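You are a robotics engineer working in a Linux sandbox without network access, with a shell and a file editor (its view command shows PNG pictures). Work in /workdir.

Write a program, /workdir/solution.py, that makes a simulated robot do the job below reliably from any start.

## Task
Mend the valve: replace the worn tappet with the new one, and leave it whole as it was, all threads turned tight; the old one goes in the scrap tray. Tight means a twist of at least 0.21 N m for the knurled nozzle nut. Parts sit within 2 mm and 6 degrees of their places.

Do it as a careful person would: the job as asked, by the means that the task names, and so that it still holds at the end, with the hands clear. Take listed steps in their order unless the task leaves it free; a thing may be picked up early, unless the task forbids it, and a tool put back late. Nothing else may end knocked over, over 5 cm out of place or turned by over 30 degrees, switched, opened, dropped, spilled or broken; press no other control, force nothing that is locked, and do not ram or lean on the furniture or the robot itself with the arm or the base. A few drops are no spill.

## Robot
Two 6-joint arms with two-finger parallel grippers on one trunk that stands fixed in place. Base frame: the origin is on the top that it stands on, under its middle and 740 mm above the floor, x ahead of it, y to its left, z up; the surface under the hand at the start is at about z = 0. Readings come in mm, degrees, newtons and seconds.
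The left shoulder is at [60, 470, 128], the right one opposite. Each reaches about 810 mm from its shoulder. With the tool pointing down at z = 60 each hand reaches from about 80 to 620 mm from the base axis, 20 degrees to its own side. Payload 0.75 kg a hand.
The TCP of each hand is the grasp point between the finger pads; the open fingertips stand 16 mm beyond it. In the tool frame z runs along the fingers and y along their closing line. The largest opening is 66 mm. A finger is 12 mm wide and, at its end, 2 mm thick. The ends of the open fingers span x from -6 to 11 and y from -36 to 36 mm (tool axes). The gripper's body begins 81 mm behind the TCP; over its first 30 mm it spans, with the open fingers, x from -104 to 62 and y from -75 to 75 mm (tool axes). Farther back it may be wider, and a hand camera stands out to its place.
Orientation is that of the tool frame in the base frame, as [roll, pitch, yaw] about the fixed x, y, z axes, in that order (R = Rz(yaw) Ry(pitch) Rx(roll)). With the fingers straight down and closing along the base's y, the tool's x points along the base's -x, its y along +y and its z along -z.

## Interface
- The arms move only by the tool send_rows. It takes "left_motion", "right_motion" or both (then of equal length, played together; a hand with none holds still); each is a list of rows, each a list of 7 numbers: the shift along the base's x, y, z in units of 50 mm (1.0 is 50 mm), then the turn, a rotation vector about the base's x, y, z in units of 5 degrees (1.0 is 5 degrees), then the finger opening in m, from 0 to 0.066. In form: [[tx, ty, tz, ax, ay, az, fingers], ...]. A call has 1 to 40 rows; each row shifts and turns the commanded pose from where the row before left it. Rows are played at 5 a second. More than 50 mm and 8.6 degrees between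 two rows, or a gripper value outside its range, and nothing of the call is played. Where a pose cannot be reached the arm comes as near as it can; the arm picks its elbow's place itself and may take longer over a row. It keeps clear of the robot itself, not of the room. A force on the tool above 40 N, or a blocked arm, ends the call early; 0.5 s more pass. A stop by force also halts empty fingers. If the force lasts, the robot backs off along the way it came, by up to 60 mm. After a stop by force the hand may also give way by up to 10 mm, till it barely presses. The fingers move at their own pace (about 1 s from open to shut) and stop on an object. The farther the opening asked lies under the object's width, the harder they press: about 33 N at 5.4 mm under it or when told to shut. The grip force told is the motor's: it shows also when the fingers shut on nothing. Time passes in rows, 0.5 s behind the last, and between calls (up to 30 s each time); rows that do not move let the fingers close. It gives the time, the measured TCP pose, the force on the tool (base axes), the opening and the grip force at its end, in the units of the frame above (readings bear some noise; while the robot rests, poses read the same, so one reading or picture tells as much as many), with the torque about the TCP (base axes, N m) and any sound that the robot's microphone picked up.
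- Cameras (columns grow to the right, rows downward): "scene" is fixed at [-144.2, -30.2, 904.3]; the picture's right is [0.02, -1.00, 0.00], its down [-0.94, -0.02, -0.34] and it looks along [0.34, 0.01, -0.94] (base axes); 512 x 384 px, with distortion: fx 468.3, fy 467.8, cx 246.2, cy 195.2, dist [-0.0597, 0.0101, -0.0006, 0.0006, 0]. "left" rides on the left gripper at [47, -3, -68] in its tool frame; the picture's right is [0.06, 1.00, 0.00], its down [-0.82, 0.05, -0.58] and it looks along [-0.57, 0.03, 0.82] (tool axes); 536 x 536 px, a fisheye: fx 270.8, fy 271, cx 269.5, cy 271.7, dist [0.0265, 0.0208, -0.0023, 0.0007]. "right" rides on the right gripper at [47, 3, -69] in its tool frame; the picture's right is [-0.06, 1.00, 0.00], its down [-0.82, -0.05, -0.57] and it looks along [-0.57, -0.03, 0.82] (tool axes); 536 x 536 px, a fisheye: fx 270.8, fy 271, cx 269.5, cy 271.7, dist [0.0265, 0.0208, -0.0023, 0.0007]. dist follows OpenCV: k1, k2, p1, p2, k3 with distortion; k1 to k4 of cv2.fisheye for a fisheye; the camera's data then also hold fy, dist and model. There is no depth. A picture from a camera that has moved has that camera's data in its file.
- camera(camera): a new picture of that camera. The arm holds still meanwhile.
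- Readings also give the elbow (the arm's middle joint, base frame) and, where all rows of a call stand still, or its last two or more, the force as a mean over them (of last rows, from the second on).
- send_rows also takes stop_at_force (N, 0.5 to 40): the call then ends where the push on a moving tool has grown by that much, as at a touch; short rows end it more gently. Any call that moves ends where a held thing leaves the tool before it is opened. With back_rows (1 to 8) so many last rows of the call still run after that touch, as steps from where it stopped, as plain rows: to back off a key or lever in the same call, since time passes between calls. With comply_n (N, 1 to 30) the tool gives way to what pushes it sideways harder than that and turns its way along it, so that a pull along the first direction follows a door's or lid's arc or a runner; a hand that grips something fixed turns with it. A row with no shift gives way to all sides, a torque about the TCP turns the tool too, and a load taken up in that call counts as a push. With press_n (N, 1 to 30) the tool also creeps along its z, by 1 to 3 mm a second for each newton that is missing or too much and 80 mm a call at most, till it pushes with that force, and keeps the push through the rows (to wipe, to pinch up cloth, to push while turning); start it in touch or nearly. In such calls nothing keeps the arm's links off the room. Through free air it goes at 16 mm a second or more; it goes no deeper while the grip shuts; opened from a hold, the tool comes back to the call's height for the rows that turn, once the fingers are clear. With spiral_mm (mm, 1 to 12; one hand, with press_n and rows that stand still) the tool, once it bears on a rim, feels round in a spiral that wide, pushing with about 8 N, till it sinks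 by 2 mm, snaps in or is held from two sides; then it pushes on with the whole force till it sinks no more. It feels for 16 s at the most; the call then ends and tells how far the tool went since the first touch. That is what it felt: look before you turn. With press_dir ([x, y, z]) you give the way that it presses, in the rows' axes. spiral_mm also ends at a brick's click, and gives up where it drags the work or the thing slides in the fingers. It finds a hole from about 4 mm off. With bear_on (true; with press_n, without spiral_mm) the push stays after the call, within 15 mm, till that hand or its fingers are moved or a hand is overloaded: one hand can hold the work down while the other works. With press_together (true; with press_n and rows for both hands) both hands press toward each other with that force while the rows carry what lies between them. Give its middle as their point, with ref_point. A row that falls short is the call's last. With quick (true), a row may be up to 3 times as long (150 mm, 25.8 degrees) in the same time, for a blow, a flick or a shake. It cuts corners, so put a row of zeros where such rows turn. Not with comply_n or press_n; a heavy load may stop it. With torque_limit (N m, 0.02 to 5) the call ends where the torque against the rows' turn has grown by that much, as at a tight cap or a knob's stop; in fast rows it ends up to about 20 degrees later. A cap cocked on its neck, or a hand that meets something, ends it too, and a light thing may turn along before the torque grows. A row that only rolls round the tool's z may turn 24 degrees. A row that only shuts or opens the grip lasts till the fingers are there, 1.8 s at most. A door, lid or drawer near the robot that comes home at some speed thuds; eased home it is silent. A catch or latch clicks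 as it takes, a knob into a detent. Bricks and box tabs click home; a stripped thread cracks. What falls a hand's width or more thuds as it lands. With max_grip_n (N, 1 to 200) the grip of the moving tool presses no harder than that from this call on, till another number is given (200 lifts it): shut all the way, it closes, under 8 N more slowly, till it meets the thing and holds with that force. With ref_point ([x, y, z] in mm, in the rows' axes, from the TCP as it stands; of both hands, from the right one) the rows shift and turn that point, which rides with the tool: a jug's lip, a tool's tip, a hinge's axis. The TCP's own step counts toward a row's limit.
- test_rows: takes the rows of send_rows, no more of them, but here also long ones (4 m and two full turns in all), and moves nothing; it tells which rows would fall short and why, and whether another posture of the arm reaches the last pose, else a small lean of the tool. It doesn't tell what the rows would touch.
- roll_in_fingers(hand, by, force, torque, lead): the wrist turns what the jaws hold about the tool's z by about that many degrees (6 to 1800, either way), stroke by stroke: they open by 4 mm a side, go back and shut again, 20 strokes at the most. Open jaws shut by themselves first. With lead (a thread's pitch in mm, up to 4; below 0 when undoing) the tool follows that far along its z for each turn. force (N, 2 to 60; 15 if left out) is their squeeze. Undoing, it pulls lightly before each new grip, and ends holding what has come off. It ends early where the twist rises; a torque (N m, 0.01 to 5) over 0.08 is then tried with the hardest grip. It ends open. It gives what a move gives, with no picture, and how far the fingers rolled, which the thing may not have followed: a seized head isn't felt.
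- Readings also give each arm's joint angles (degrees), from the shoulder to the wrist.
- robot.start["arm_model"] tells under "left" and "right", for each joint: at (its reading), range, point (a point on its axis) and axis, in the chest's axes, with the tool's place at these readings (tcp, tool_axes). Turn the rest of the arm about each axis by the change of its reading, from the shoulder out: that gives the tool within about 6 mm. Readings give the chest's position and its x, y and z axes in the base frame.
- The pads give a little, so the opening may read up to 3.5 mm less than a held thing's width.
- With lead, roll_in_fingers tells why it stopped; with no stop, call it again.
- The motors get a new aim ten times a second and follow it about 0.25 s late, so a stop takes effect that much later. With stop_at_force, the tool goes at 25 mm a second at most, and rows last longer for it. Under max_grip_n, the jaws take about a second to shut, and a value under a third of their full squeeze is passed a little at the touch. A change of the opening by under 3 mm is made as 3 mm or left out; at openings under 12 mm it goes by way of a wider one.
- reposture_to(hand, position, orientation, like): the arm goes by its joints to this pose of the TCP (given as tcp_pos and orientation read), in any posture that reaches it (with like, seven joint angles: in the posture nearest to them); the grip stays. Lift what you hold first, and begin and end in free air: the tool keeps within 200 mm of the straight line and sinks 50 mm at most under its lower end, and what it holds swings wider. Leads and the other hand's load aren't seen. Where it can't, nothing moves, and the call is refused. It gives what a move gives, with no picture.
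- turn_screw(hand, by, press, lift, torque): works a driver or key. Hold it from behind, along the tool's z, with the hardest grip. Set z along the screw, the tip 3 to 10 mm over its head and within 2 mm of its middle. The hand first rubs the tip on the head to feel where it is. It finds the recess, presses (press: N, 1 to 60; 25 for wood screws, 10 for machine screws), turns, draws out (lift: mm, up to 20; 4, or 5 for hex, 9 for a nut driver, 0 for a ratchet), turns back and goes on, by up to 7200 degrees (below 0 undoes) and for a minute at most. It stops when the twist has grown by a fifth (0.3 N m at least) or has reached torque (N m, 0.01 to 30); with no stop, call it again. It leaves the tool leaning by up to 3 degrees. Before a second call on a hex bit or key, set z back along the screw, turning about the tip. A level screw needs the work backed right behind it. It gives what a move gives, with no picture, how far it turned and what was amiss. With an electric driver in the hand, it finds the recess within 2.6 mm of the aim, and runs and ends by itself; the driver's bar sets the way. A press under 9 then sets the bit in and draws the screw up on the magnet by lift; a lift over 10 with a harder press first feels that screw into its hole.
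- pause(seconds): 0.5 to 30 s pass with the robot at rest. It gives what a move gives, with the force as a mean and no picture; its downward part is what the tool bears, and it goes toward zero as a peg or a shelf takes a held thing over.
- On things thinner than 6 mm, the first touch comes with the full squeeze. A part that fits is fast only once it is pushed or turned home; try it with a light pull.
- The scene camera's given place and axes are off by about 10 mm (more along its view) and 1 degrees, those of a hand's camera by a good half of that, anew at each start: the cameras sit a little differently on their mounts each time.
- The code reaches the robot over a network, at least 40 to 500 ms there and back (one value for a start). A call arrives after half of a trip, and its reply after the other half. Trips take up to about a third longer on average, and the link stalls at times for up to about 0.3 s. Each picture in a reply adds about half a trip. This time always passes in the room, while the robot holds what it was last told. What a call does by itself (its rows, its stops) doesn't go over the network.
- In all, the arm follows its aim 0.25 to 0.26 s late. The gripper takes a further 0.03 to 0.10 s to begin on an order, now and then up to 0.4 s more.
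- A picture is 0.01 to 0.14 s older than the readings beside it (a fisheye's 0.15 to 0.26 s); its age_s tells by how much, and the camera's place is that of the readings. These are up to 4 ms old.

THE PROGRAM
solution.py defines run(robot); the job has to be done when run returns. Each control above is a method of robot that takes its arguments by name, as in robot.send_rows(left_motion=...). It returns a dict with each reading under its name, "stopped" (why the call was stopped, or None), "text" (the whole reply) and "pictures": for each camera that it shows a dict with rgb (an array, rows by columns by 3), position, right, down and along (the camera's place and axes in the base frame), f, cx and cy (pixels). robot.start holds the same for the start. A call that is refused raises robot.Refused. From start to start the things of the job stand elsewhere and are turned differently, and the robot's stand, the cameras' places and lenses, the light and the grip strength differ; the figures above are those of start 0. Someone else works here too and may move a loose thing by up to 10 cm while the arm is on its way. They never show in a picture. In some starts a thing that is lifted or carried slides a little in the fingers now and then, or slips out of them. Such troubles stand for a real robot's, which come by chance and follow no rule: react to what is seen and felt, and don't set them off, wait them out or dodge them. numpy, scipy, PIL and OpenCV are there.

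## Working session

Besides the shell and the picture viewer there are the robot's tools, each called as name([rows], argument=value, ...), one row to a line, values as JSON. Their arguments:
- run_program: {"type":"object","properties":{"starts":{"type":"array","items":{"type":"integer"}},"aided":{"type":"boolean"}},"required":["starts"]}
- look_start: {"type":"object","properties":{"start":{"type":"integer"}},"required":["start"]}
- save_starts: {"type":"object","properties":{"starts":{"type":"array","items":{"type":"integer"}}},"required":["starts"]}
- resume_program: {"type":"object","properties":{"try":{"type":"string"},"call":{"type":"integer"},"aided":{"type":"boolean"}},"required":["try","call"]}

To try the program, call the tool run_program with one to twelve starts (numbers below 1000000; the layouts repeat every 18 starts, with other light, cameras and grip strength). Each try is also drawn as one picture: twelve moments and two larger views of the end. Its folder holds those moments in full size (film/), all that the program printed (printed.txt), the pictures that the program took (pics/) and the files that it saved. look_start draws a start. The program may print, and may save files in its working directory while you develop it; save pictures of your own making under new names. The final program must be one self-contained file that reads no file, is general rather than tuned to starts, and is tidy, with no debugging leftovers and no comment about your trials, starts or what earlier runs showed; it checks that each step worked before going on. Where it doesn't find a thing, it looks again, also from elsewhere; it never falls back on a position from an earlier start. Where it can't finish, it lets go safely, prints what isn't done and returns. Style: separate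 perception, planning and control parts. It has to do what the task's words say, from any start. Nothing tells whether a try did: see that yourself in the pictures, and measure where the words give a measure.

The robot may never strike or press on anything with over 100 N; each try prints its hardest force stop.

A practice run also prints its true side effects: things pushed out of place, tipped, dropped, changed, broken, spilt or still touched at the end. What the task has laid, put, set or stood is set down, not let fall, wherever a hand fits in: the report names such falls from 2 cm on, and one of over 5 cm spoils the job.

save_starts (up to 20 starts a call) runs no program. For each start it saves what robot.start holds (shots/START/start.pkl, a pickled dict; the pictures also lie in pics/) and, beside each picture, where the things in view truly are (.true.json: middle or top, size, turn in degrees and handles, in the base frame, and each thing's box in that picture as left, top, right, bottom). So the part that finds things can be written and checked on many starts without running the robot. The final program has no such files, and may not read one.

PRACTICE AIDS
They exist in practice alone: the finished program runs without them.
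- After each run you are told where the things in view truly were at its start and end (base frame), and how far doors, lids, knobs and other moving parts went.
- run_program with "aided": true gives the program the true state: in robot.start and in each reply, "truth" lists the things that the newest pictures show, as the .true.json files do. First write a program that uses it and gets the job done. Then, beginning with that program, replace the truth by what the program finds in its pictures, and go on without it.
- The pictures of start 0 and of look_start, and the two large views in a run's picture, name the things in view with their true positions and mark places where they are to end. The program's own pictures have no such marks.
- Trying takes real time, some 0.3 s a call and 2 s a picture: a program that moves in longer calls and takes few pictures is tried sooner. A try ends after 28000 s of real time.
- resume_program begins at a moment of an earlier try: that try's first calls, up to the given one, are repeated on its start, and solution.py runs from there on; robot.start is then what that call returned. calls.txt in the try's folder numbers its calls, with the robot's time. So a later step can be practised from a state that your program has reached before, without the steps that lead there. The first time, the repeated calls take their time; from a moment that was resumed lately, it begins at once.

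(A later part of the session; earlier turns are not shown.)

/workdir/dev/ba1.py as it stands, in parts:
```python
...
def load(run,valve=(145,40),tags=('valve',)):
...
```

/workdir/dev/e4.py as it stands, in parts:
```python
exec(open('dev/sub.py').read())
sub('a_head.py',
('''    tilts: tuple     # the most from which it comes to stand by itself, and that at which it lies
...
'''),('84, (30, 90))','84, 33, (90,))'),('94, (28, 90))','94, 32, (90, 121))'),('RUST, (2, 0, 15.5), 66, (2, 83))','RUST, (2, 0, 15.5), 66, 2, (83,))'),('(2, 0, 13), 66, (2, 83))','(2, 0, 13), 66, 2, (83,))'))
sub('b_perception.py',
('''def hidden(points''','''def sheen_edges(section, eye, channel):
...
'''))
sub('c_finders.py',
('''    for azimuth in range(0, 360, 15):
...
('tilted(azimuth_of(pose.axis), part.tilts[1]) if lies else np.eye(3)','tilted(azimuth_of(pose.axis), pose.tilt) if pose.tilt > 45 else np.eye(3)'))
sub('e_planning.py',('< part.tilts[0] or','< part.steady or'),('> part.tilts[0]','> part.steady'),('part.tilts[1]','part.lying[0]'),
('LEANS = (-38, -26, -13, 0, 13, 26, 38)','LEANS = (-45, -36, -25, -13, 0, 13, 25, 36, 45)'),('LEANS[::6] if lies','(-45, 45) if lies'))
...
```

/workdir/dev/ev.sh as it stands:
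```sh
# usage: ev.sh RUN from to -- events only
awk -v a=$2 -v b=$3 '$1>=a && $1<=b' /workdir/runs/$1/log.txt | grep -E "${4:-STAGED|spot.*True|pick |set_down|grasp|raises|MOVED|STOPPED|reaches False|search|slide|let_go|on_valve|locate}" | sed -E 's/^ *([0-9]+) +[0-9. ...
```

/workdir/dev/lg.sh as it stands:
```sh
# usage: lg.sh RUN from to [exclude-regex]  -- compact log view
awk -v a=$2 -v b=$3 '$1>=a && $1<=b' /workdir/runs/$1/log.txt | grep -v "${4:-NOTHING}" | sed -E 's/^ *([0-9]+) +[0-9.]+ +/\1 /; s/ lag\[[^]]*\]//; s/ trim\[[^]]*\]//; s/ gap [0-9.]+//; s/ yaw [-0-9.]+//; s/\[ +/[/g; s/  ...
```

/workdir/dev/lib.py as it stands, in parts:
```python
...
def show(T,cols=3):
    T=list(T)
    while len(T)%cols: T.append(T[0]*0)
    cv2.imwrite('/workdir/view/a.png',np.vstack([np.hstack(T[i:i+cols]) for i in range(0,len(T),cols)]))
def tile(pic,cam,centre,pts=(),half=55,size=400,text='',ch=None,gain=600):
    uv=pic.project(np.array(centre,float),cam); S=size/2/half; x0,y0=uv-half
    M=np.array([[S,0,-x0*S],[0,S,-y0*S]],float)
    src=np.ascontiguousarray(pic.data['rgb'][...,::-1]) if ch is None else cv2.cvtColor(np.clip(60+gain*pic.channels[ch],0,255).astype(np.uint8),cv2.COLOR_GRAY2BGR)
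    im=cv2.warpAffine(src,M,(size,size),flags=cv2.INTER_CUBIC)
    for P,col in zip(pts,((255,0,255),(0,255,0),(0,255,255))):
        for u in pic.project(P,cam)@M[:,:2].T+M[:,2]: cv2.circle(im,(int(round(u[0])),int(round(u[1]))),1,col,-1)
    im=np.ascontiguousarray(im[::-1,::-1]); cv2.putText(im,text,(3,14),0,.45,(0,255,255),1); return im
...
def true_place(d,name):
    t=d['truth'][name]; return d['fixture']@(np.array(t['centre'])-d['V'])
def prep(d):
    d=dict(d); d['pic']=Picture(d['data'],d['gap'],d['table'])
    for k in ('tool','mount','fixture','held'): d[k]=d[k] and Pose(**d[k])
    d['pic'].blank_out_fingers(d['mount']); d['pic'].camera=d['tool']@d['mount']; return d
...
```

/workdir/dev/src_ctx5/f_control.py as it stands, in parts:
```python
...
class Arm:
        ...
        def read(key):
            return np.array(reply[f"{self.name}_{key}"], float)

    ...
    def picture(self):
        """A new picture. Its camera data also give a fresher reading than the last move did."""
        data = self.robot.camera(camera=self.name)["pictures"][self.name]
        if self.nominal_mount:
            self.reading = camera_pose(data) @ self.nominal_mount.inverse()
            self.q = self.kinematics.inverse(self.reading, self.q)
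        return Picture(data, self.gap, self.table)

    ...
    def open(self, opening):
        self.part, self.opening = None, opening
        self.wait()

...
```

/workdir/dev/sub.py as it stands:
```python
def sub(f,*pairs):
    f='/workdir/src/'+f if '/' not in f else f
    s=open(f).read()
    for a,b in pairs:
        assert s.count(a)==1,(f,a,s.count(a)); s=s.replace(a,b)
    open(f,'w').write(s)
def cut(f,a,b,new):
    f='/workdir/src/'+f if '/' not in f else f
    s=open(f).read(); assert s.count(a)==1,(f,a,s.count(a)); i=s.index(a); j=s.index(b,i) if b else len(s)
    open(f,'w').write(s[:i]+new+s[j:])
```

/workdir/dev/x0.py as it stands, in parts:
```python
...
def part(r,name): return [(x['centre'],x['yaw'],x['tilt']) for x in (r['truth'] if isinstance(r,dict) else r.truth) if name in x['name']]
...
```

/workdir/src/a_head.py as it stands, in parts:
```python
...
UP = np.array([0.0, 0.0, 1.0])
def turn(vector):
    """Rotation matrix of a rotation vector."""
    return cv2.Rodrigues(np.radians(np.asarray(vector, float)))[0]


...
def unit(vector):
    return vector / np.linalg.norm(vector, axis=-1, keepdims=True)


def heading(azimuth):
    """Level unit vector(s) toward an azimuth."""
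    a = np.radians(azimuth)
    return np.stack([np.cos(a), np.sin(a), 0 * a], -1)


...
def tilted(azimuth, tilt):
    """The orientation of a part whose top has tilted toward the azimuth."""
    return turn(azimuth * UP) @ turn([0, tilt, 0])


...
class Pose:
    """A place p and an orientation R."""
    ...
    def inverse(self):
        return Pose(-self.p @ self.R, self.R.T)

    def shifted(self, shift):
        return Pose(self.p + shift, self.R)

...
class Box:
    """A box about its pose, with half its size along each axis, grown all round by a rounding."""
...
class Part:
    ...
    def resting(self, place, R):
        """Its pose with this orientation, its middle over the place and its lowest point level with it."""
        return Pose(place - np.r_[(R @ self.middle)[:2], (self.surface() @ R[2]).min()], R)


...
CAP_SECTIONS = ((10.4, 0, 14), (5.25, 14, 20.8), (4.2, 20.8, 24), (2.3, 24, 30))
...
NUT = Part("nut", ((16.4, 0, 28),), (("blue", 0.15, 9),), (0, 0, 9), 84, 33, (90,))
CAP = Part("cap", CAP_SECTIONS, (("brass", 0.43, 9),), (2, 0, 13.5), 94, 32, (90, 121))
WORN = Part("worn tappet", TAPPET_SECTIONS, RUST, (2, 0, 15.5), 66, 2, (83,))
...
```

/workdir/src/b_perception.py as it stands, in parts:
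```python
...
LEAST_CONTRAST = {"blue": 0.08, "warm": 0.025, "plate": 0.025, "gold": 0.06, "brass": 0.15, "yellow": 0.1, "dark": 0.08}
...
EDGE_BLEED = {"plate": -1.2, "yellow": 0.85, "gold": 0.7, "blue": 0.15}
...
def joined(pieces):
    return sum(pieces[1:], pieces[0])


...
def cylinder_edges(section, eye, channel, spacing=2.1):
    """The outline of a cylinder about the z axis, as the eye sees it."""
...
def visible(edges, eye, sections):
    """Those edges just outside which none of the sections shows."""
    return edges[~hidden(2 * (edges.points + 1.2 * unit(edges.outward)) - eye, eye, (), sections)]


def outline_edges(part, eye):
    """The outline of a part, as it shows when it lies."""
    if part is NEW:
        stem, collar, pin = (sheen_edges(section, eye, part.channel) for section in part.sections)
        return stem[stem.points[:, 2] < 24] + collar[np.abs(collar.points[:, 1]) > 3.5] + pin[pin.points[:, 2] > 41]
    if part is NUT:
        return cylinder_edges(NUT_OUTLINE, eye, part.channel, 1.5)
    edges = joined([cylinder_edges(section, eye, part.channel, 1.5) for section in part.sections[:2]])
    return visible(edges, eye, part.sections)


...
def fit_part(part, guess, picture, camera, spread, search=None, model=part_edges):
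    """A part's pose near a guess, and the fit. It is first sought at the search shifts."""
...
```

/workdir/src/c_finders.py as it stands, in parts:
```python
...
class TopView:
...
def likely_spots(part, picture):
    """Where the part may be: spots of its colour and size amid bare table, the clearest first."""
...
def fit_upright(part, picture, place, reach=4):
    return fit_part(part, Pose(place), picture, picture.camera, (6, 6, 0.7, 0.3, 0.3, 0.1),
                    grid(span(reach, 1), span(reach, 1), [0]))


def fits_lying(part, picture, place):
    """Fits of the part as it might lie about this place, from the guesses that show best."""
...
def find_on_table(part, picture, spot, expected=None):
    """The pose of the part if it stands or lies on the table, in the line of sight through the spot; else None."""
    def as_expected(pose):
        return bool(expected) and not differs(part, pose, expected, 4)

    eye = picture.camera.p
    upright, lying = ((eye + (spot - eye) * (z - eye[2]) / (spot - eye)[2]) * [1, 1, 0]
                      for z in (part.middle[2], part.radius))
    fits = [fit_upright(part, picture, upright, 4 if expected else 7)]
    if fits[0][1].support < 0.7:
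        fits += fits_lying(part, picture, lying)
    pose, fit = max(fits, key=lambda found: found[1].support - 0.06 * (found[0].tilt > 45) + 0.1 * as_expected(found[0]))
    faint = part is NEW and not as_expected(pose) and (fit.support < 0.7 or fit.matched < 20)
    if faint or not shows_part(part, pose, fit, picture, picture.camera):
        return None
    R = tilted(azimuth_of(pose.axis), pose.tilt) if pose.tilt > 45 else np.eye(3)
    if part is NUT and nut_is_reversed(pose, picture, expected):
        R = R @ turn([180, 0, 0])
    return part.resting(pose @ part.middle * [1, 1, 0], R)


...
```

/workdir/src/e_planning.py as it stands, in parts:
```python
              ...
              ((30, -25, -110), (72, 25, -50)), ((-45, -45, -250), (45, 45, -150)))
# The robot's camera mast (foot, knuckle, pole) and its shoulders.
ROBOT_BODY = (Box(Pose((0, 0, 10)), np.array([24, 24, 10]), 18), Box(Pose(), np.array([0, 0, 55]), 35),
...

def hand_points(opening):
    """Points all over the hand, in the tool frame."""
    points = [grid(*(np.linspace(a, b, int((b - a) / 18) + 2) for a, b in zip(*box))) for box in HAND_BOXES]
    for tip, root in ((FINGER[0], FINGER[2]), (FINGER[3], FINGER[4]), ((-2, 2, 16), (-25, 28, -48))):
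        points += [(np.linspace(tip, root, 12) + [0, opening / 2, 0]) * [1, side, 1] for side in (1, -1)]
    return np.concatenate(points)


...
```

run_program(starts=[1,2,3,4], aided=true)

```text
start 1: the program ran to its end; ended at 1714 s after 893 calls; force stops 0; side effects: none; picture: runs/037_start1/film.png
truly, at the start (base frame, mm): new tappet middle [78.0, 139.0, 24.0], turned 78.0 degrees; brass nozzle cap middle [95.0, 40.0, 109.0], turned -90.0 degrees; knurled nozzle nut middle [95.0, 40.0, 98.0], turned -90.0 degrees; scrap tray top [85.0, -210.0, 4.0], turned -90.0 degrees; leaflet middle [302.0, 70.0, 133.0], turned -90.0 degrees; scrap tray middle [85.0, -210.0, 11.0], turned -90.0 degrees; tappet block middle [85.0, 240.0, 17.0], turned -90.0 degrees; seal kit carton middle [345.0, 500.0, 43.0], turned -94.0 degrees
truly, at the end (base frame, mm): new tappet middle [95.0, 40.0, 90.0], turned -55.0 degrees; brass nozzle cap middle [-22.0, 137.0, 9.0], turned -98.0 degrees; knurled nozzle nut middle [1.0, 239.0, 17.0], turned 114.0 degrees; worn tappet middle [79.0, -214.0, 11.0], turned 123.0 degrees; scrap tray top [85.0, -210.0, 4.0], turned -90.0 degrees; tappet block middle [85.0, 240.0, 17.0], turned -90.0 degrees; scrap tray middle [85.0, -210.0, 11.0], turned -90.0 degrees; leaflet middle [302.0, 70.0, 133.0], turned -90.0 degrees; seal kit carton middle [345.0, 500.0, 43.0], turned -94.0 degrees
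STAGED nut [  1. 239.  17.] 90
STAGED cap [-14. 102.   9.] 121
STAGED worn tappet [ 216. -269.    7.] 83
STAGED new tappet [ 30. 143.   7.] 83
Setback: the cap could not be picked up.
Setback: the cap could not be picked up.
Setback: the cap could not be picked up.
Setback: the cap could not be picked up.
Setback: the cap could not be picked up.
Setback: the cap could not be picked up.
Setback: the cap could not be picked up.
Stopped: the cap gave too much trouble. Not done: refit cap, refit nut

start 2: the program ran to its end; ended at 835 s after 502 calls; force stops 0; side effects: none; picture: runs/037_start2/film.png
truly, at the start (base frame, mm): new tappet middle [174.0, -71.0, 24.0], turned 136.0 degrees; brass nozzle cap middle [145.0, 40.0, 109.0], turned -90.0 degrees; knurled nozzle nut middle [145.0, 40.0, 98.0], turned -90.0 degrees; scrap tray top [135.0, -210.0, 4.0], turned -90.0 degrees; leaflet middle [358.0, 95.0, 133.0], turned -85.0 degrees; scrap tray middle [135.0, -210.0, 11.0], turned -90.0 degrees; tappet block middle [135.0, 240.0, 17.0], turned -90.0 degrees
truly, at the end (base frame, mm): brass nozzle cap middle [145.0, 40.0, 109.0], turned 53.0 degrees; knurled nozzle nut middle [145.0, 40.0, 98.0], turned 116.0 degrees; worn tappet middle [138.0, -205.0, 11.0], turned -59.0 degrees; scrap tray top [135.0, -210.0, 4.0], turned -90.0 degrees; tappet block middle [135.0, 240.0, 17.0], turned -90.0 degrees; scrap tray middle [135.0, -210.0, 11.0], turned -90.0 degrees; leaflet middle [358.0, 95.0, 133.0], turned -85.0 degrees
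STAGED nut [  8. 276.  17.] 90
STAGED cap [ 32. 144.   9.] 121
STAGED worn tappet [  32. -244.    7.] 83
STAGED new tappet [ 234. -236.    7.] 83
The valve is mended.

start 3: the program ran to its end; ended at 1331 s after 776 calls; force stops 0; side effects: none; picture: runs/037_start3/film.png
truly, at the start (base frame, mm): new tappet middle [191.0, 129.0, 24.0], turned 151.0 degrees; brass nozzle cap middle [145.0, 40.0, 109.0], turned -90.0 degrees; knurled nozzle nut middle [145.0, 40.0, 98.0], turned -90.0 degrees; scrap tray top [135.0, -210.0, 4.0], turned -90.0 degrees; leaflet middle [366.0, -30.0, 133.0], turned -90.0 degrees; tappet block middle [135.0, 240.0, 17.0], turned -90.0 degrees; scrap tray middle [135.0, -210.0, 11.0], turned -90.0 degrees; seal kit carton middle [395.0, 500.0, 43.0], turned -94.0 degrees
truly, at the end (base frame, mm): new tappet middle [145.0, 40.0, 90.0], turned 70.0 degrees; brass nozzle cap middle [-23.0, -129.0, 9.0], turned -79.0 degrees; knurled nozzle nut middle [-3.0, 232.0, 17.0], turned -111.0 degrees; worn tappet middle [138.0, -211.0, 11.0], turned 91.0 degrees; scrap tray top [135.0, -210.0, 4.0], turned -90.0 degrees; tappet block middle [135.0, 240.0, 17.0], turned -90.0 degrees; scrap tray middle [135.0, -210.0, 11.0], turned -90.0 degrees; seal kit carton middle [395.0, 500.0, 43.0], turned -94.0 degrees; leaflet middle [366.0, -30.0, 133.0], turned -90.0 degrees
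STAGED nut [ -3. 232.  17.] 90
STAGED cap [  21. -229.    9.] 121
STAGED worn tappet [  11. -106.    7.] 83
STAGED new tappet [ 57. 139.   7.] 83
Setback: the cap could not be picked up.
Setback: the cap could not be picked up.
Setback: the cap could not be picked up.
Setback: the cap could not be picked up.
Setback: the cap could not be picked up.
Setback: the cap could not be picked up.
Setback: the cap could not be picked up.
Stopped: the cap gave too much trouble. Not done: refit cap, refit nut

start 4: the program ran to its end; ended at 1120 s after 802 calls; force stops 1, the hardest at 50 N; side effects: none; picture: runs/037_start4/film.png
truly, at the start (base frame, mm): new tappet middle [22.0, 172.0, 24.0], turned 94.0 degrees; brass nozzle cap middle [145.0, 40.0, 109.0], turned -90.0 degrees; knurled nozzle nut middle [145.0, 40.0, 98.0], turned -90.0 degrees; scrap tray top [135.0, -210.0, 4.0], turned -90.0 degrees; leaflet middle [322.0, 5.0, 133.0], turned -92.0 degrees; tappet block middle [135.0, 240.0, 17.0], turned -90.0 degrees; scrap tray middle [135.0, -210.0, 11.0], turned -90.0 degrees; seal kit carton middle [395.0, 500.0, 43.0], turned -94.0 degrees
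truly, at the end (base frame, mm): brass nozzle cap middle [146.0, 40.0, 109.0], turned 135.0 degrees; knurled nozzle nut middle [145.0, 40.0, 98.0], turned -48.0 degrees; worn tappet middle [116.0, -211.0, 11.0], turned 160.0 degrees; scrap tray top [135.0, -210.0, 4.0], turned -90.0 degrees; tappet block middle [135.0, 240.0, 17.0], turned -90.0 degrees; scrap tray middle [135.0, -210.0, 11.0], turned -90.0 degrees; seal kit carton middle [395.0, 500.0, 43.0], turned -94.0 degrees; leaflet middle [322.0, 5.0, 133.0], turned -92.0 degrees
Setback: the left arm was stopped in row 5 (left hand): the force on the tool passed its limit at 50 N (the readings are from after the stop) (hand on the robot's body); the commanded pose is now the measured one.
STAGED cap [  -7. -176.    9.] 121
STAGED worn tappet [  32. -218.    7.] 83
STAGED new tappet [ 66. 248.   7.] 83
Setback: the cap could not be picked up.
Setback: the cap could not be picked up.
Setback: the cap does not go on.
The valve is mended.
```

```bash
cd /workdir && n=$(grep -m1 STOPPED runs/037_start4/log.txt | awk '{print $1}'); W=210 sh dev/lg.sh 037_start4 $((n-4)) $((n+12)) "step|fit " | head -24; echo; for s in 1 3; do n=$(grep -n -m1 "fetch cap" runs/037_start$s/log.txt | cut -d: -f2 | awk '{print $1}'); W=200 sh dev/ev.sh 037_start$s $n $((n+70)) | head -24; echo; done
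```

```text
84 step l F[0.0 -1.4 -4.0] T0.02 tcp[144.9 40.8 151.4] tilt[0.4 -1.] az78 | nut low[145.1 40.4 128.5] tilt 0.6 true-est[0.1 0.6 -0.5] truetilt 2
84 slide 0.5 6 [-0.1 -0.4 0.5 0.2 0.6 1.5] l F[0.0 -1.4 -4.0] T0.02 tcp[144.9 40.8 151.4] tilt[0.4 -1.] az78 | nut low[145.1 40.4 128.5] tilt 0.6 true-est[0.1 0.6 -0.5] truetilt 2
85 fit nut [-0.8 0.1 -0.3 0.1 0.8 0.] 54 0.84
85 look #3 [0.12 0.17 -3.32 0.16 0.13 0.3] 96 0.98 l F[0.0 -1.4 -4.0] T0.02 tcp[145.6 40.8 151.2] tilt[0.3 -1.1] az79 | nut low[145.7 40.9 128.6] tilt 1.1 true-est[-0.6 -0.2 0.4] truetilt 2
86 !! EXTRA {'every row is in reach': ''}
86 reaches True
87 move 1 [2.1 1.1 -1.5 1.0 -0.2 -0.1] l F[-1.0 0.7 2.1] T0.13 tcp[12.3 287.0 72.1] tilt[41.7 -32.2] az-38 | nut low[27.7 275.0 60.7] tilt 58.5 true-est[-1.4 2.6 -1.] truetilt 59
88 !! STOPPED stopped in row 5 (left hand): the force on the tool passed its limit at 50 N (the readings are from after the stop) (hand on the robot's body); the co
88 !! EXTRA {'stops so far': '1 the hardest at 50 N' 'stopped in row 5 (left hand)': "the force on the tool passed its limit at 50 N (the readings are from after the stop) (hand on the robot's body); the comman
88 recover nut
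88 park left
89 !! EXTRA {'every row is in reach': ''}
89 reaches True
90 !! EXTRA {'stops so far': '1 the hardest at 50 N'}
90 move 1 [0.8 1.0 1.6 1.1 -1.7 -1.4] l F[-0.2 0.1 -3.6] T-0.12 tcp[4.7 286.2 183.4] tilt[40.9 -32.5] az-42 | nut low[19.8 274.0 171.8] tilt 58.0 true-est[-3.6 3.5 -0.3] truetilt 58
91 !! EXTRA {'stops so far': '1 the hardest at 50 N'}
92 !! EXTRA {'stops so far': '1 the hardest at 50 N'}
92 move 1 [-1.3 -0.4 -0.3 0.2 -0.0 0.1] l F[-1.2 -2.6 1.3] T0.0 tcp[5.7 282.5 185.3] tilt[-0.0 -0.2] az-0 | nut low[6.2 282.5 162.6] tilt 0.3 true-est[-2.2 0.4 0.4] truetilt 1
93 fit nut [-0.9 0.1 -0.2 0.1 0.3 0.] 48 0.75
93 fit nut [4.6 0.5 -3.0 0.1 3.7 0.] 24 0.43
93 fit nut [3.3 0.3 -2.6 0.2 3.2 0.] 48 0.75
93 fit nut [-0.9 0.1 -0.2 0.1 0.3 0.] 48 0.75
93 fit nut [-3.6 0.0 0.8 0.0 -7.3 -0.] 50 0.76
93 fit nut [-5.7 0.0 1.7 -0.0 -16.6 0.] 51 0.76

266 on_valve new 66 true 66
267 pick left cap az 1 lean -25 room 4
270 spot cap True [-4.9 99.4 9.7] tilt 121 to 4 (([-14. 102. 9]) 121 -135)
272 spot cap True [-14.9 103.3 9.7] tilt 121 to 142 (([-14. 102. 9]) 121 -135)
273 pick left cap az -38 lean 45 room 33
276 spot cap True [-15.3 103.1 9.7] tilt 121 to 143 (([-14. 102. 9]) 121 -135)
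278 spot cap True [-13.2 101.9 9.7] tilt 121 to 141 (([-14. 102. 9]) 121 -135)
281 grasp True l F[-4.1 -4.6 0.1] gap 19.5 tcp[-12.2 100.9 23.1] tilt[33.4 -26.1] az-39 | cap low[-3.3 93.7 17.4] tilt 121.1 true-est[-1.7 0.2 -1.7] truetilt 120 [-4.2 0 12.1]
286 set_down left 0
293 slide 5.5 4 [0.2 1.7 -5.5 -0.1 -0.1 -0.3] l F[0.4 3.5 12.3] gap 19.5 tcp[-0.8 138.7 22.5] tilt[-0.1 0.1] az0 | cap low[2.4 138.8 10.7] tilt 76.9 true-est[-0.8 -1.8 -0.1] truetilt 75
293 let_go left 45
294 !! MOVED cap [-13 137 14] 75 -> [-22 138 9] 121
296 spot cap True [-22.9 139.1 10.4] tilt 90 to -178 (([-22. 138. 9]) 121 -98)
297 pick left cap az 2 lean 45 room 40
300 spot cap True [-22.9 137.7 9.7] tilt 121 to 177 (([-22. 138. 9]) 121 -98)
301 pick left cap az -3 lean 45 room 42
304 spot cap True [-22.6 138.5 9.7] tilt 121 to 174 (([-22. 138. 9]) 121 -98)
306 spot cap True [-3.1 139.2 10.4] tilt 90 to 0 (([-22. 138. 9]) 121 -98)
307 pick left cap az -180 lean 45 room 2
311 spot cap True [-21.9 138.4 9.7] tilt 121 to -175 (([-22. 138. 9]) 121 -98)
312 pick left cap az 5 lean 45 room 37
316 spot cap True [-23 138.8 9.7] tilt 121 to -179 (([-22. 138. 9]) 121 -98)
318 spot cap True [-19.1 139.7 10.4] tilt 90 to -178 (([-22. 138. 9]) 121 -98)
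319 pick left cap az 2 lean 45 room 41

274 on_valve new 66 true 66
276 pick right cap az 0 lean 0 room 51
279 spot cap True [19.5 -229.1 9.7] tilt 121 to -167 (([21. -229. 9]) 121 -81)
280 pick right cap az 13 lean 45 room 52
283 spot cap True [19.5 -230.5 9.7] tilt 121 to -176 (([21. -229. 9]) 121 -81)
285 spot cap True [40.5 -228 10.4] tilt 90 to 9 (([21. -229. 9]) 121 -81)
286 pick right cap az 9 lean -25 room 23
289 spot cap True [29.9 -233.3 9.7] tilt 121 to -32 (([21. -229. 9]) 121 -81)
290 pick right cap az -32 lean -45 room 6
293 spot cap True [25.4 -230.3 15] tilt 0 to 0 (([21. -229. 9]) 121 -81)
294 pick right cap az 0 lean 0 room 51
297 spot cap True [29.6 -226.6 10.4] tilt 90 to 52 (([21. -229. 9]) 121 -81)
298 pick right cap az 52 lean -36 room 10
301 spot cap True [18.5 -230.6 9.7] tilt 121 to -179 (([21. -229. 9]) 121 -81)
302 pick right cap az 1 lean 45 room 58
305 spot cap True [19.3 -230.7 9.7] tilt 121 to -178 (([21. -229. 9]) 121 -81)
307 spot cap True [40.6 -230.6 10.4] tilt 90 to 1 (([21. -229. 9]) 121 -81)
308 pick right cap az 1 lean -25 room 26
311 spot cap True [18.9 -230.8 9.7] tilt 121 to -175 (([21. -229. 9]) 121 -81)
312 pick right cap az 5 lean 45 room 56
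315 spot cap True [20.1 -230.9 9.7] tilt 121 to -177 (([21. -229. 9]) 121 -81)
318 spot cap True [40.4 -229.6 10.4] tilt 90 to 5 (([21. -229. 9]) 121 -81)
319 pick right cap az 5 lean -25 room 25
322 spot cap True [19.1 -230.9 9.7] tilt 121 to -174 (([21. -229. 9]) 121 -81)
```

```bash
cd /workdir && ls runs/037_start4/film | head -14; sed -n 86,90p runs/037_start4/calls.txt | cut -c1-200; cat > dev/t52.py <<'E'
exec(open('/workdir/dev/lib.py').read())
import os
T=[]
best=[]
for run in ('037_start4','037_start1','037_start3','037_start2'):
  for i,d in enumerate(pickle.load(open(f'runs/{run}/looks.pkl','rb'))):
    cam=Pose(**d['tool'])@Pose(**d['mount'])
    for c in ([-50,370,20],[-50,-370,20]):
        v=np.array(c)-cam.p; a=np.degrees(np.arccos(unit(v)@cam.axis))
        if a<48: best.append((np.linalg.norm(v),run,i,d,c))
for dist,run,i,d,c in sorted(best,key=lambda b:b[0])[:12:4]:
    p=prep(d); s=np.sign(c[1]); T.append(tile(p['pic'],p['pic'].camera,c,[np.array([[x,s*y,0] for x in (-150,-100,-50,0,50) for y in (250,300,350,400,450)]),np.array([60,s*470,0])+85*heading(np.arange(0,360,10))],200,430,f'{run} {i}'))
show(T,3)
E
python3 dev/t52.py
```

```text
00_0s.png
01_36s.png
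02_83s.png
03_120s.png
04_174s.png
05_257s.png
06_398s.png
07_550s.png
08_681s.png
09_796s.png
10_987s.png
11_1120s.png
86 128.3 s test_rows
87 136.5 s send_rows
88 138.0 s send_rows
89 138.3 s test_rows
90 140.5 s send_rows
```

View /workdir/view/a.png

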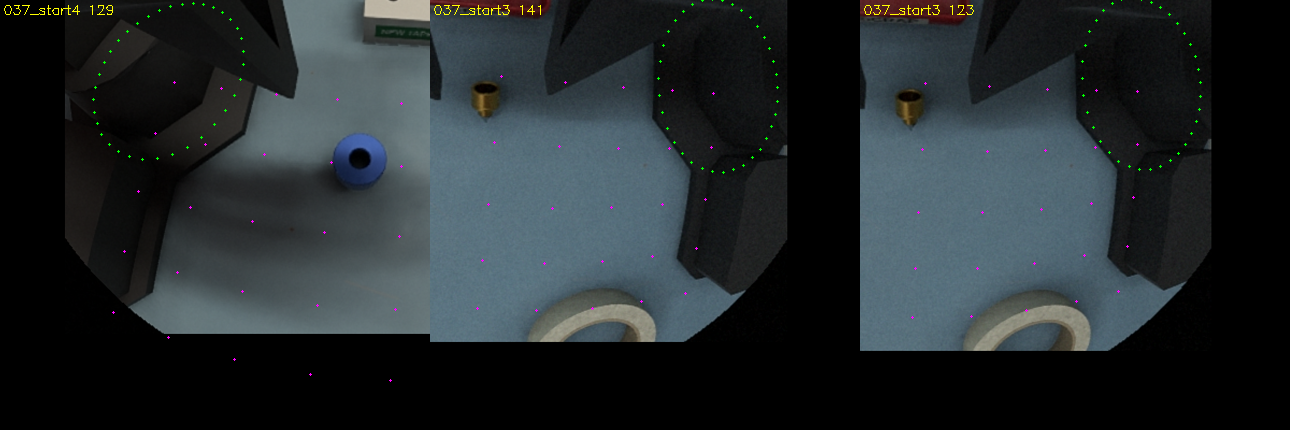

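```bash
cd /workdir && python3 - <<'E'
exec(open('dev/sub.py').read())
cut('e_planning.py',"# The robot's camera mast","\n\ndef hand_points",'''# The robot's camera mast (foot, knuckle, pole) and the bases of its arms, each with a box behind it.
ROBOT_BODY = (Box(Pose((0, 0, 10)), np.array([24, 24, 10]), 18), Box(Pose(), np.array([0, 0, 55]), 35),
              Box(Pose((0, 0, 60), turn([0, -17.5, 0])) @ Pose(250 * UP), np.array([0, 0, 250]), 22),
              *(Box(Pose((60, y, 0)), np.array([0, 0, 130]), 100) for y in (470, -470)),
              *(Box(Pose((-50, y, 0)), np.array([90, 60, 160])) for y in (470, -470)))
''')
sub('a_head.py',("94, 32, (90, 121)","94, 37, (90, 121)"))
E
cat > dev/t53.py <<'E'
exec(open('/workdir/dev/lib.py').read())
T=[]; part=CAP
for run,calls in (('037_start3',(279,283,285,289,293,297)),('037_start1',(270,278,296,306))):
  for d in pickle.load(open(f'runs/{run}/looks.pkl','rb')):
    if d['call'] not in calls: continue
    p=prep(d); pic=p['pic']; c=true_place(p,'cap'); dist=np.linalg.norm(c-pic.camera.p)
    az={'3':-177,'1':141 if d['call']<290 else 177}[run[-1]]
    g=part.resting(np.zeros(3),tilted(az,121)); g=g.shifted((c-g@(15*UP))*[1,1,0])
    pose,fit=fit_part(part,g,pic,pic.camera,(6,6,.7,.5,.5,10),model=outline_edges)
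    p2,f2=max(fits_lying(part,pic,g@part.middle*[1,1,0]),key=lambda f:f[1].support); p3,f3=fit_upright(part,pic,g@part.middle*[1,1,0],7)
    for ch in (None,'brass'): T.append(tile(pic,pic.camera,c,[q@outline_edges(part,q.inverse()@pic.camera.p).points for q in (pose,p2)] if ch else [],270*24/dist,210,f'{fit.support:.2f} best{f2.support:.2f} T{p2.tilt:.0f} up{f3.support:.2f}' if ch else f"{d['call']} d{dist:.0f}",ch,200))
show(T,6)
E
python3 dev/t53.py
```

```text
(no output)
```

View /workdir/view/a.png

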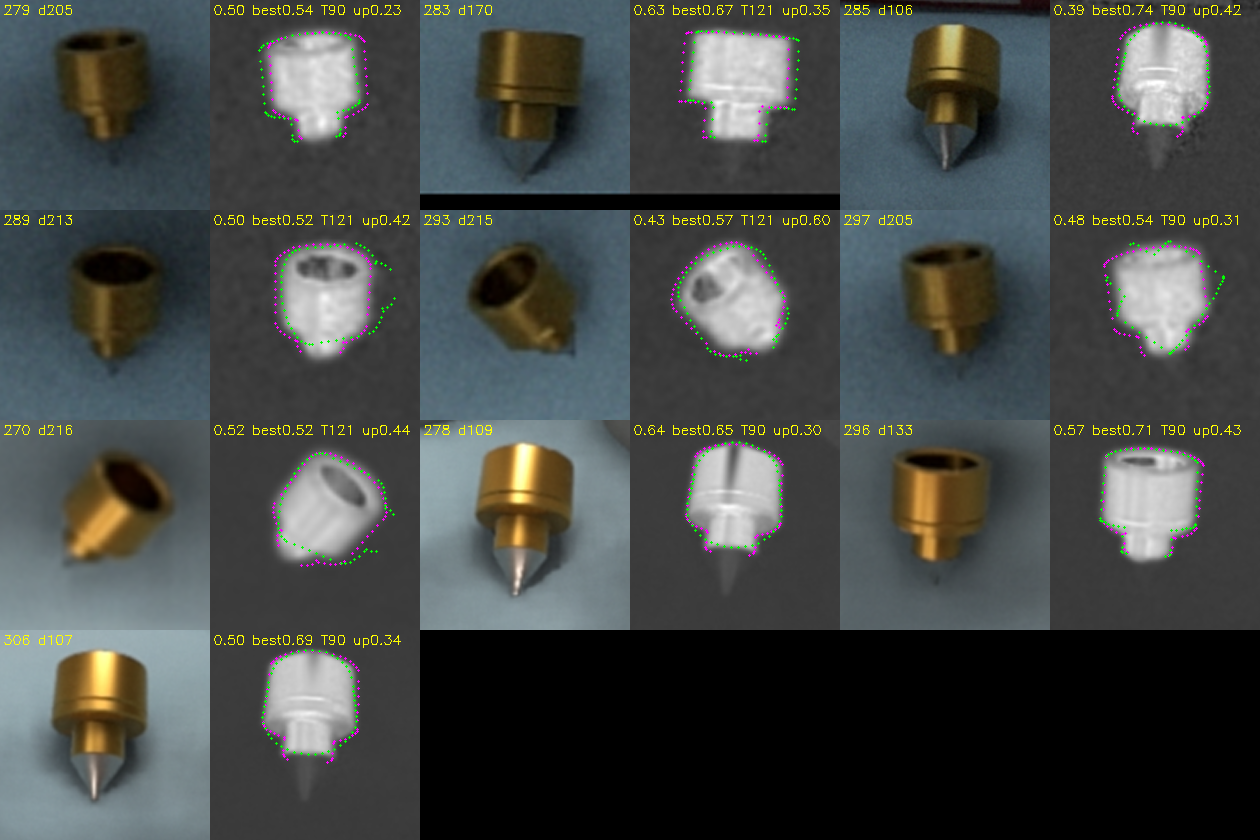

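```bash
cd /workdir && python3 dev/t49.py 036 037 | cut -c1-600 && cat > dev/t54.py <<'E'
exec(open('/workdir/dev/lib.py').read())
import os
from collections import Counter
from multiprocessing import Pool
D=[d for d in pickle.load(open('dev/fallen.pkl','rb'))+pickle.load(open('dev/fallen2.pkl','rb')) if d['name']=='cap' and d['dist']<290 and d['truth']['cap']['tilt'] in (90,121)]
_oe=outline_edges
def work(a):
    (ch,bleed,low),d=a
    global outline_edges
    def oe(part,eye):
        S=((10.4,low,14),CAP_SECTIONS[1])
        return visible(joined([cylinder_edges(s,eye,'X',1.5) for s in S]),eye,part.sections)
    outline_edges=oe
    p=prep(d); pic=p['pic']; pic.channels['X']=pic.channels[ch]; LEAST_CONTRAST['X']=LEAST_CONTRAST[ch]; EDGE_BLEED['X']=bleed
    c=true_place(p,'cap'); S=likely_spots(CAP,pic); eye=pic.camera.p
    if not len(S): return None
    S=eye+(S-eye)*((10.4-eye[2])/(S-eye)[:,2:]); k=np.linalg.norm(S-c,axis=1).argmin()
    if np.linalg.norm(S[k]-c)>25: return None
    F=fits_lying(CAP,pic,S[k]*[1,1,0]); t=d['truth']['cap']['tilt']
    good=[f.support for q,f in F if abs(q.tilt-t)<9 and np.linalg.norm(q@(15*UP)-c)<4]; bad=[f.support for q,f in F if not(abs(q.tilt-t)<9 and np.linalg.norm(q@(15*UP)-c)<4)]
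    return max(good,default=0),max(bad,default=0)
if __name__=='__main__':
  D=D[::2]
  with Pool(os.cpu_count()) as P:
    for v in (('brass',0,0),('brass',-.5,0),('brass',-1,0),('brass',-.6,.6),('gold',0,0),('gold',-.5,0),('warm',-.6,0)):
        R=np.array([r for r in P.map(work,[(v,d) for d in D]) if r]); print(v,len(R),'good',np.percentile(R[:,0],[10,50,90]),'wins',(R[:,0]>R[:,1]).sum(),'margin',np.percentile(R[:,0]-R[:,1],[10,50]))
E
nproc; time python3 dev/t54.py
```

```text
Counter({('t1', 'cap', 121): 31, ('t1', 'nut', 90): 27, ('t3', 'cap', 121): 24, ('t4', 'cap', 121): 19, ('t4', 'new tappet', 83): 19, ('t2', 'cap', 121): 18, ('t4', 'nut', 90): 14, ('t1', 'new tappet', 83): 12, ('t2', 'nut', 90): 11, ('t2', 'worn tappet', 83): 10, ('t4', 'worn tappet', 83): 10, ('t3', 'nut', 90): 9, ('t3', 'worn tappet', 83): 9, ('t1', 'worn tappet', 83): 7, ('t2', 'new tappet', 83): 7, ('t3', 'new tappet', 83): 6, ('t2', 'cap', 90): 2, ('t4', 'cap', 90): 1})
2
('brass', 0, 0) 46 good [0.   0.55 0.77] wins 21 margin [-0.55 -0.01]
('brass', -0.5, 0) 46 good [0.26 0.74 0.89] wins 33 margin [-0.45  0.12]
('brass', -1, 0) 46 good [0.59 0.81 1.  ] wins 37 margin [-0.09  0.14]
('brass', -0.6, 0.6) 46 good [0.27 0.8  0.96] wins 33 margin [-0.4   0.15]
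('gold', 0, 0) 46 good [0.26 0.78 0.88] wins 40 margin [-0.43  0.18]
('gold', -0.5, 0) 46 good [0.34 0.9  1.  ] wins 39 margin [-0.39  0.27]
('warm', -0.6, 0) 46 good [0.3  0.85 0.94] wins 39 margin [-0.41  0.17]
real	0m59.014s
user	1m49.205s
sys	0m3.410s
```

```bash
cd /workdir && python3 - <<'E'
s=open('dev/t54.py').read()
s=s.replace("(('brass',0,0),('brass',-.5,0),('brass',-1,0),('brass',-.6,.6),('gold',0,0),('gold',-.5,0),('warm',-.6,0))","(('warm',-1.2,0),('gold',-.5,0),('gold',-.8,0))")
s=s.replace("return max(good,default=0),max(bad,default=0)","q=max(F,key=lambda f:f[1].support)[0]; return max(good,default=0),max(bad,default=0),d['dist'],t,q.tilt,np.linalg.norm(q@(15*UP)-c),np.linalg.norm(S[k]-c)")
s+="        print(R[R[:,0]<=R[:,1]].round(1).tolist())\n"
open('dev/t54.py','w').write(s)
E
python3 dev/t54.py
```

```text
('warm', -1.2, 0) 46 good [0.62 0.84 0.99] wins 40 margin [-0.07  0.18]
[[0.8, 0.9, 255.3, 90.0, 121.1, 2.3, 5.9], [0.0, 0.9, 283.9, 121.0, 121.1, 4.4, 6.0], [0.7, 0.8, 99.6, 90.0, 89.9, 19.5, 11.4], [0.0, 0.8, 197.0, 121.0, 121.0, 5.0, 16.3], [0.0, 0.6, 141.2, 121.0, 121.0, 15.0, 8.9], [0.0, 0.8, 127.1, 121.0, 121.2, 4.5, 6.2]]
('gold', -0.5, 0) 46 good [0.34 0.9  1.  ] wins 39 margin [-0.39  0.27]
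[[0.7, 0.7, 201.4, 90.0, 121.0, 1.6, 6.9], [0.0, 1.0, 283.9, 121.0, 121.1, 4.3, 6.0], [0.8, 0.9, 155.1, 121.0, 90.2, 2.4, 5.0], [0.0, 0.7, 99.6, 90.0, 90.0, 19.8, 11.4], [0.0, 0.7, 197.0, 121.0, 120.9, 12.8, 16.3], [0.0, 0.7, 141.2, 121.0, 121.0, 6.5, 8.9], [0.0, 0.9, 127.1, 121.0, 121.1, 4.4, 6.2]]
('gold', -0.8, 0) 46 good [0.34 0.89 0.99] wins 39 margin [-0.38  0.27]
[[0.8, 0.8, 261.2, 90.0, 121.0, 13.2, 7.3], [0.0, 1.0, 283.9, 121.0, 121.2, 4.4, 6.0], [0.9, 1.0, 155.1, 121.0, 90.2, 2.6, 5.0], [0.0, 0.6, 99.6, 90.0, 90.0, 20.4, 11.4], [0.0, 0.7, 197.0, 121.0, 121.0, 4.3, 16.3], [0.0, 0.7, 141.2, 121.0, 121.0, 6.2, 8.9], [0.0, 0.9, 127.1, 121.0, 121.2, 4.5, 6.2]]
```

```bash
cd /workdir && sed -i 's/"plate"/"metal"/g' src/b_perception.py && python3 - <<'E'
exec(open('dev/sub.py').read())
sub('b_perception.py',('''    edges = joined([cylinder_edges(section, eye, part.channel, 1.5) for section in part.sections[:2]])
    return visible(edges, eye, part.sections)''','''    channel = "metal" if part is CAP else part.channel
    edges = joined([cylinder_edges(section, eye, channel, 1.5) for section in part.sections[:2]])
    return visible(edges, eye, part.sections)'''))
sub('c_finders.py',('''    pose, fit = max(fits, key=lambda found: found[1].support - 0.06 * (found[0].tilt > 45) + 0.1 * as_expected(found[0]))
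''','''    pose, fit = max(fits, key=merit)
'''),('''    eye = picture.camera.p
    upright, lying''','''    def merit(found):
        pose, fit = found
        return fit.support - 0.06 * (pose.tilt > 45) + 0.15 * as_expected(pose)

    eye = picture.camera.p
    upright, lying'''))
E
sh dev/mk.sh dev/harness.py dev/stage.py; python3 dev/t45.py 033 | grep -E "cap|wrong|time" | cut -c1-420; for s in 2 4; do W=200 sh dev/ev.sh 037_start$s 0 999 "pick |grasp|set_down|MOVED|raises|search" | awk '$1>225' | cut -c1-150 | grep -v "true-est.*truetilt [0-4] " | head -48; echo; done
```

```text
1959 solution.py
('cap', 'far') {'none': 18, 'T121': 9} expected {'ok': 22, 'T121': 2, 'none': 3}
('cap', 'near') {'ok': 33, 'none': 12, 'T121': 1} expected {'ok': 41, 'none': 5}
wrong [('cap', 'T121', 'ok', '53', 18), ('nut', 'T90', 'ok', '57', 10), ('cap', 'T121', 'ok', '57', 16), ('cap', 'T121', 'ok', '57', 18), ('cap', 'T121', 'ok', '58', 16), ('cap', 'T121', 'T121', '58', 18), ('cap', 'T121', 'T121', '59', 18), ('new tappet', 'T0', 'T0', '60', 17), ('nut', 'T90', 'ok', '61', 10), ('nut', 'T90', 'ok', '62', 10), ('cap', 'T121', 'ok', '62', 18), ('nut', 'T90', 'ok', '62', 20), ('cap', 'T12
time [0.14 1.81]
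('cap', '46', 90) 155:11 197:7 201:10 206:9 208:8 217:T121 221:T121 223:10 226:none 232:10 236:T121 241:10 247:11 255:T121 261:14 264:13 265:11 274:none 285:16 297:none 344:10 362:T121 364:T121 377:none
('cap', 't1', 121) 83:142 94:142 109:142 133:142 133:179 153:143 154:146 155:141 162:144 163:143 177:141 205:180 206:179 226:140 227:140 233:140 234:139 238:142 240:145 242:147 248:none 263:T0 264:T0 266:139 267:141 300:none 333:none 371:159 371:146 371:166 372:138
('cap', 't2', 90) 100:T90 127:0
('cap', 't2', 121) 105:none 122:133 168:133 175:132 206:132 235:131 238:135 244:132 246:135 262:133 264:137 269:133 270:135 281:T90 356:131 357:T121 358:130 377:none
('cap', 't3', 121) 99:-177 104:-175 106:-175 109:-174 124:-167 127:-167 141:none 146:none 169:-177 170:-174 174:-177 192:-177 197:-176 205:-177 213:-176 215:-176 263:-177 263:-178 268:T121 300:T90 372:T121 373:T121 373:T121 374:T0
('cap', 't4', 90) 112:15
('cap', 't4', 121) 94:145 116:8 118:12 168:15 168:145 200:9 201:-117 208:144 253:-117 254:144 260:142 284:-115 351:T90 351:T121 353:T90 355:T121 367:137 369:144 377:none
230 pick right new az 0 lean 0 room 44
265 pick left cap az 0 lean 0 room 47
271 pick left cap az -38 lean 45 room 20
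275 pick left cap az -46 lean 45 room 24
284 grasp True l F[-0.2 1.8 -0.2] gap 19.6 tcp[34.7 142.7 22.2] tilt[29.2 -30.2] az-46 | cap low[43.1 134.6 17.4] tilt 121.1 true-est[-0.8 0.5 -0.7] t
290 set_down left -180
303 pick left cap az -177 lean 45 room 11
317 grasp True l F[1.7 1.6 5.7] gap 19.6 tcp[19.3 135.1 19.9] tilt[-44.7 -2.2] az-177 | cap low[5.4 133.8 10.4] tilt 90 true-est[5.7 -1.1 -0.4] trueti
322 set_down left -180
333 search cap
337 pick left cap az 0 lean 0 room 40
371 pick left nut az 10 lean 45 room 68
378 grasp True l F[-2.1 -1.7 3] gap 31.9 tcp[2.1 276.4 22] tilt[44.3 6.8] az10 | nut low[21.9 280.6 16.4] tilt 89.9 true-est[-0.2 -0.7 0.6] truetilt 9
384 set_down left -180
395 pick left nut az 0 lean 0 room 44
406 grasp True l F[-0.8 -5.7 -0.1] gap 31.9 tcp[11.6 137.4 23.8] tilt[0.3 -0.2] az-0 | nut low[11.8 137.3 -0] tilt 0.2 true-est[1.2 -1.3 0] truetilt 0
443 grasp True l F[-0.4 1.4 0.9] gap 31.9 tcp[145.3 39.9 110.8] tilt[-0.3 -0.2] az80 | nut low[145.2 40 88.2] tilt 0.3 true-est[-0.3 0 -0.2] truetilt 
451 grasp True l F[-0.6 3.2 -0.7] gap 31.9 tcp[145.3 39.9 109.5] tilt[-0.1 -0.3] az80 | nut low[145.3 40 86.9] tilt 0 true-est[-0.3 0 -0.9] truetilt 0
455 grasp True l F[-0.7 5.5 0.1] gap 31 tcp[145.4 39.6 109] tilt[-0.2 -0.3] az80 | nut low[145.4 39.9 86.2] tilt 0.1 true-est[-0.4 0.1 -0.2] truetilt 
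459 grasp True l F[-0.6 1.9 -0.5] gap 31.7 tcp[145.2 39.9 107.6] tilt[-0.2 -0.3] az80 | nut low[145.2 40 85.5] tilt 0.1 true-est[-0.2 0 -0.5] truetilt
463 grasp True l F[-0.2 -0.3 0.3] gap 31.1 tcp[145.3 39.9 107] tilt[-0.2 -0.3] az80 | nut low[145.3 40 84.8] tilt 0.1 true-est[-0.3 0 -0.8] truetilt 0

227 grasp True l F[0.6 -1.6 4.5] gap 13.4 tcp[79.5 249.6 16.6] tilt[-13 -1] az5 | new low[43.1 246.2 4] tilt 83 true-est[-0.8 -0.5 0.1] truetilt 83 [3
233 set_down left -165
245 pick left new az 19 lean 45 room 30
259 grasp True l F[-3.6 -1.7 5.2] gap 13.4 tcp[20 158.6 18.7] tilt[42.1 13.3] az19 | new low[57.2 171.5 4] tilt 83 true-est[0.3 -0.7 0.1] truetilt 83 
264 set_down left 75
276 pick left new az 0 lean 0 room 61
326 pick right cap az 61 lean 45 room 63
330 pick right cap az 74 lean 45 room 27
334 pick right cap az -34 lean 45 room 34
346 grasp True r F[0.4 -0.3 0.2] gap 19.5 tcp[-2.6 -179.7 21.9] tilt[36.4 -23.1] az-34 | cap low[7.2 -186.2 17.4] tilt 121 true-est[-3.5 3.1 -1.7] tru
352 set_down right 180
360 !! MOVED cap [15 -137 14] 75 -> [25 -141 9] 121
363 pick right cap az 14 lean -36 room 20
368 pick right cap az 12 lean -45 room 11
372 pick right cap az 0 lean 0 room 50
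376 pick right cap az 11 lean -45 room 10
380 pick right cap az 0 lean 0 room 50
384 pick right cap az 11 lean -45 room 11
388 pick right cap az 0 lean 0 room 50
392 pick right cap az 5 lean -36 room 3
396 pick right cap az 0 lean 0 room 51
402 raises Setback('the cap could not be picked up')
405 search cap
408 pick right cap az -20 lean 45 room 17
412 pick right cap az 17 lean -45 room 13
416 pick right cap az 0 lean 0 room 50
422 pick right cap az 10 lean -45 room 10
426 pick right cap az 0 lean 0 room 50
432 pick right cap az 9 lean -45 room 7
436 pick right cap az 0 lean 0 room 50
442 pick right cap az 9 lean -45 room 7
446 pick right cap az 0 lean 0 room 50
452 pick right cap az 14 lean -45 room 13
458 pick right cap az 11 lean -36 room 15
462 pick right cap az 0 lean 0 room 50
468 raises Setback('the cap could not be picked up')
471 search cap
474 pick right cap az 70 lean 45 room 41
478 pick right cap az 12 lean -45 room 12
482 pick right cap az 0 lean 0 room 50
488 pick right cap az 13 lean -45 room 14
492 pick right cap az 0 lean 0 room 50
496 pick right cap az 4 lean -36 room 3
509 grasp True r F[0.8 2.2 0.5] gap 19.8 tcp[26.3 -143.7 19.9] tilt[-35.8 -1.8] az3 | cap low[12.8 -144.5 17.4] tilt 121.3 true-est[-0.6 1.7 -1.6] tru
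514 set_down right 15
525 pick right cap az 15 lean -36 room 24
537 grasp True r F[0.4 3.8 -0.5] gap 19.8 tcp[14.6 -134.4 17.3] tilt[-34.1 -8.8] az15 | cap low[1.1 -138.2 10.4] tilt 90.1 true-est[-0.6 1.1 -0.4] tru
542 set_down right 0
```

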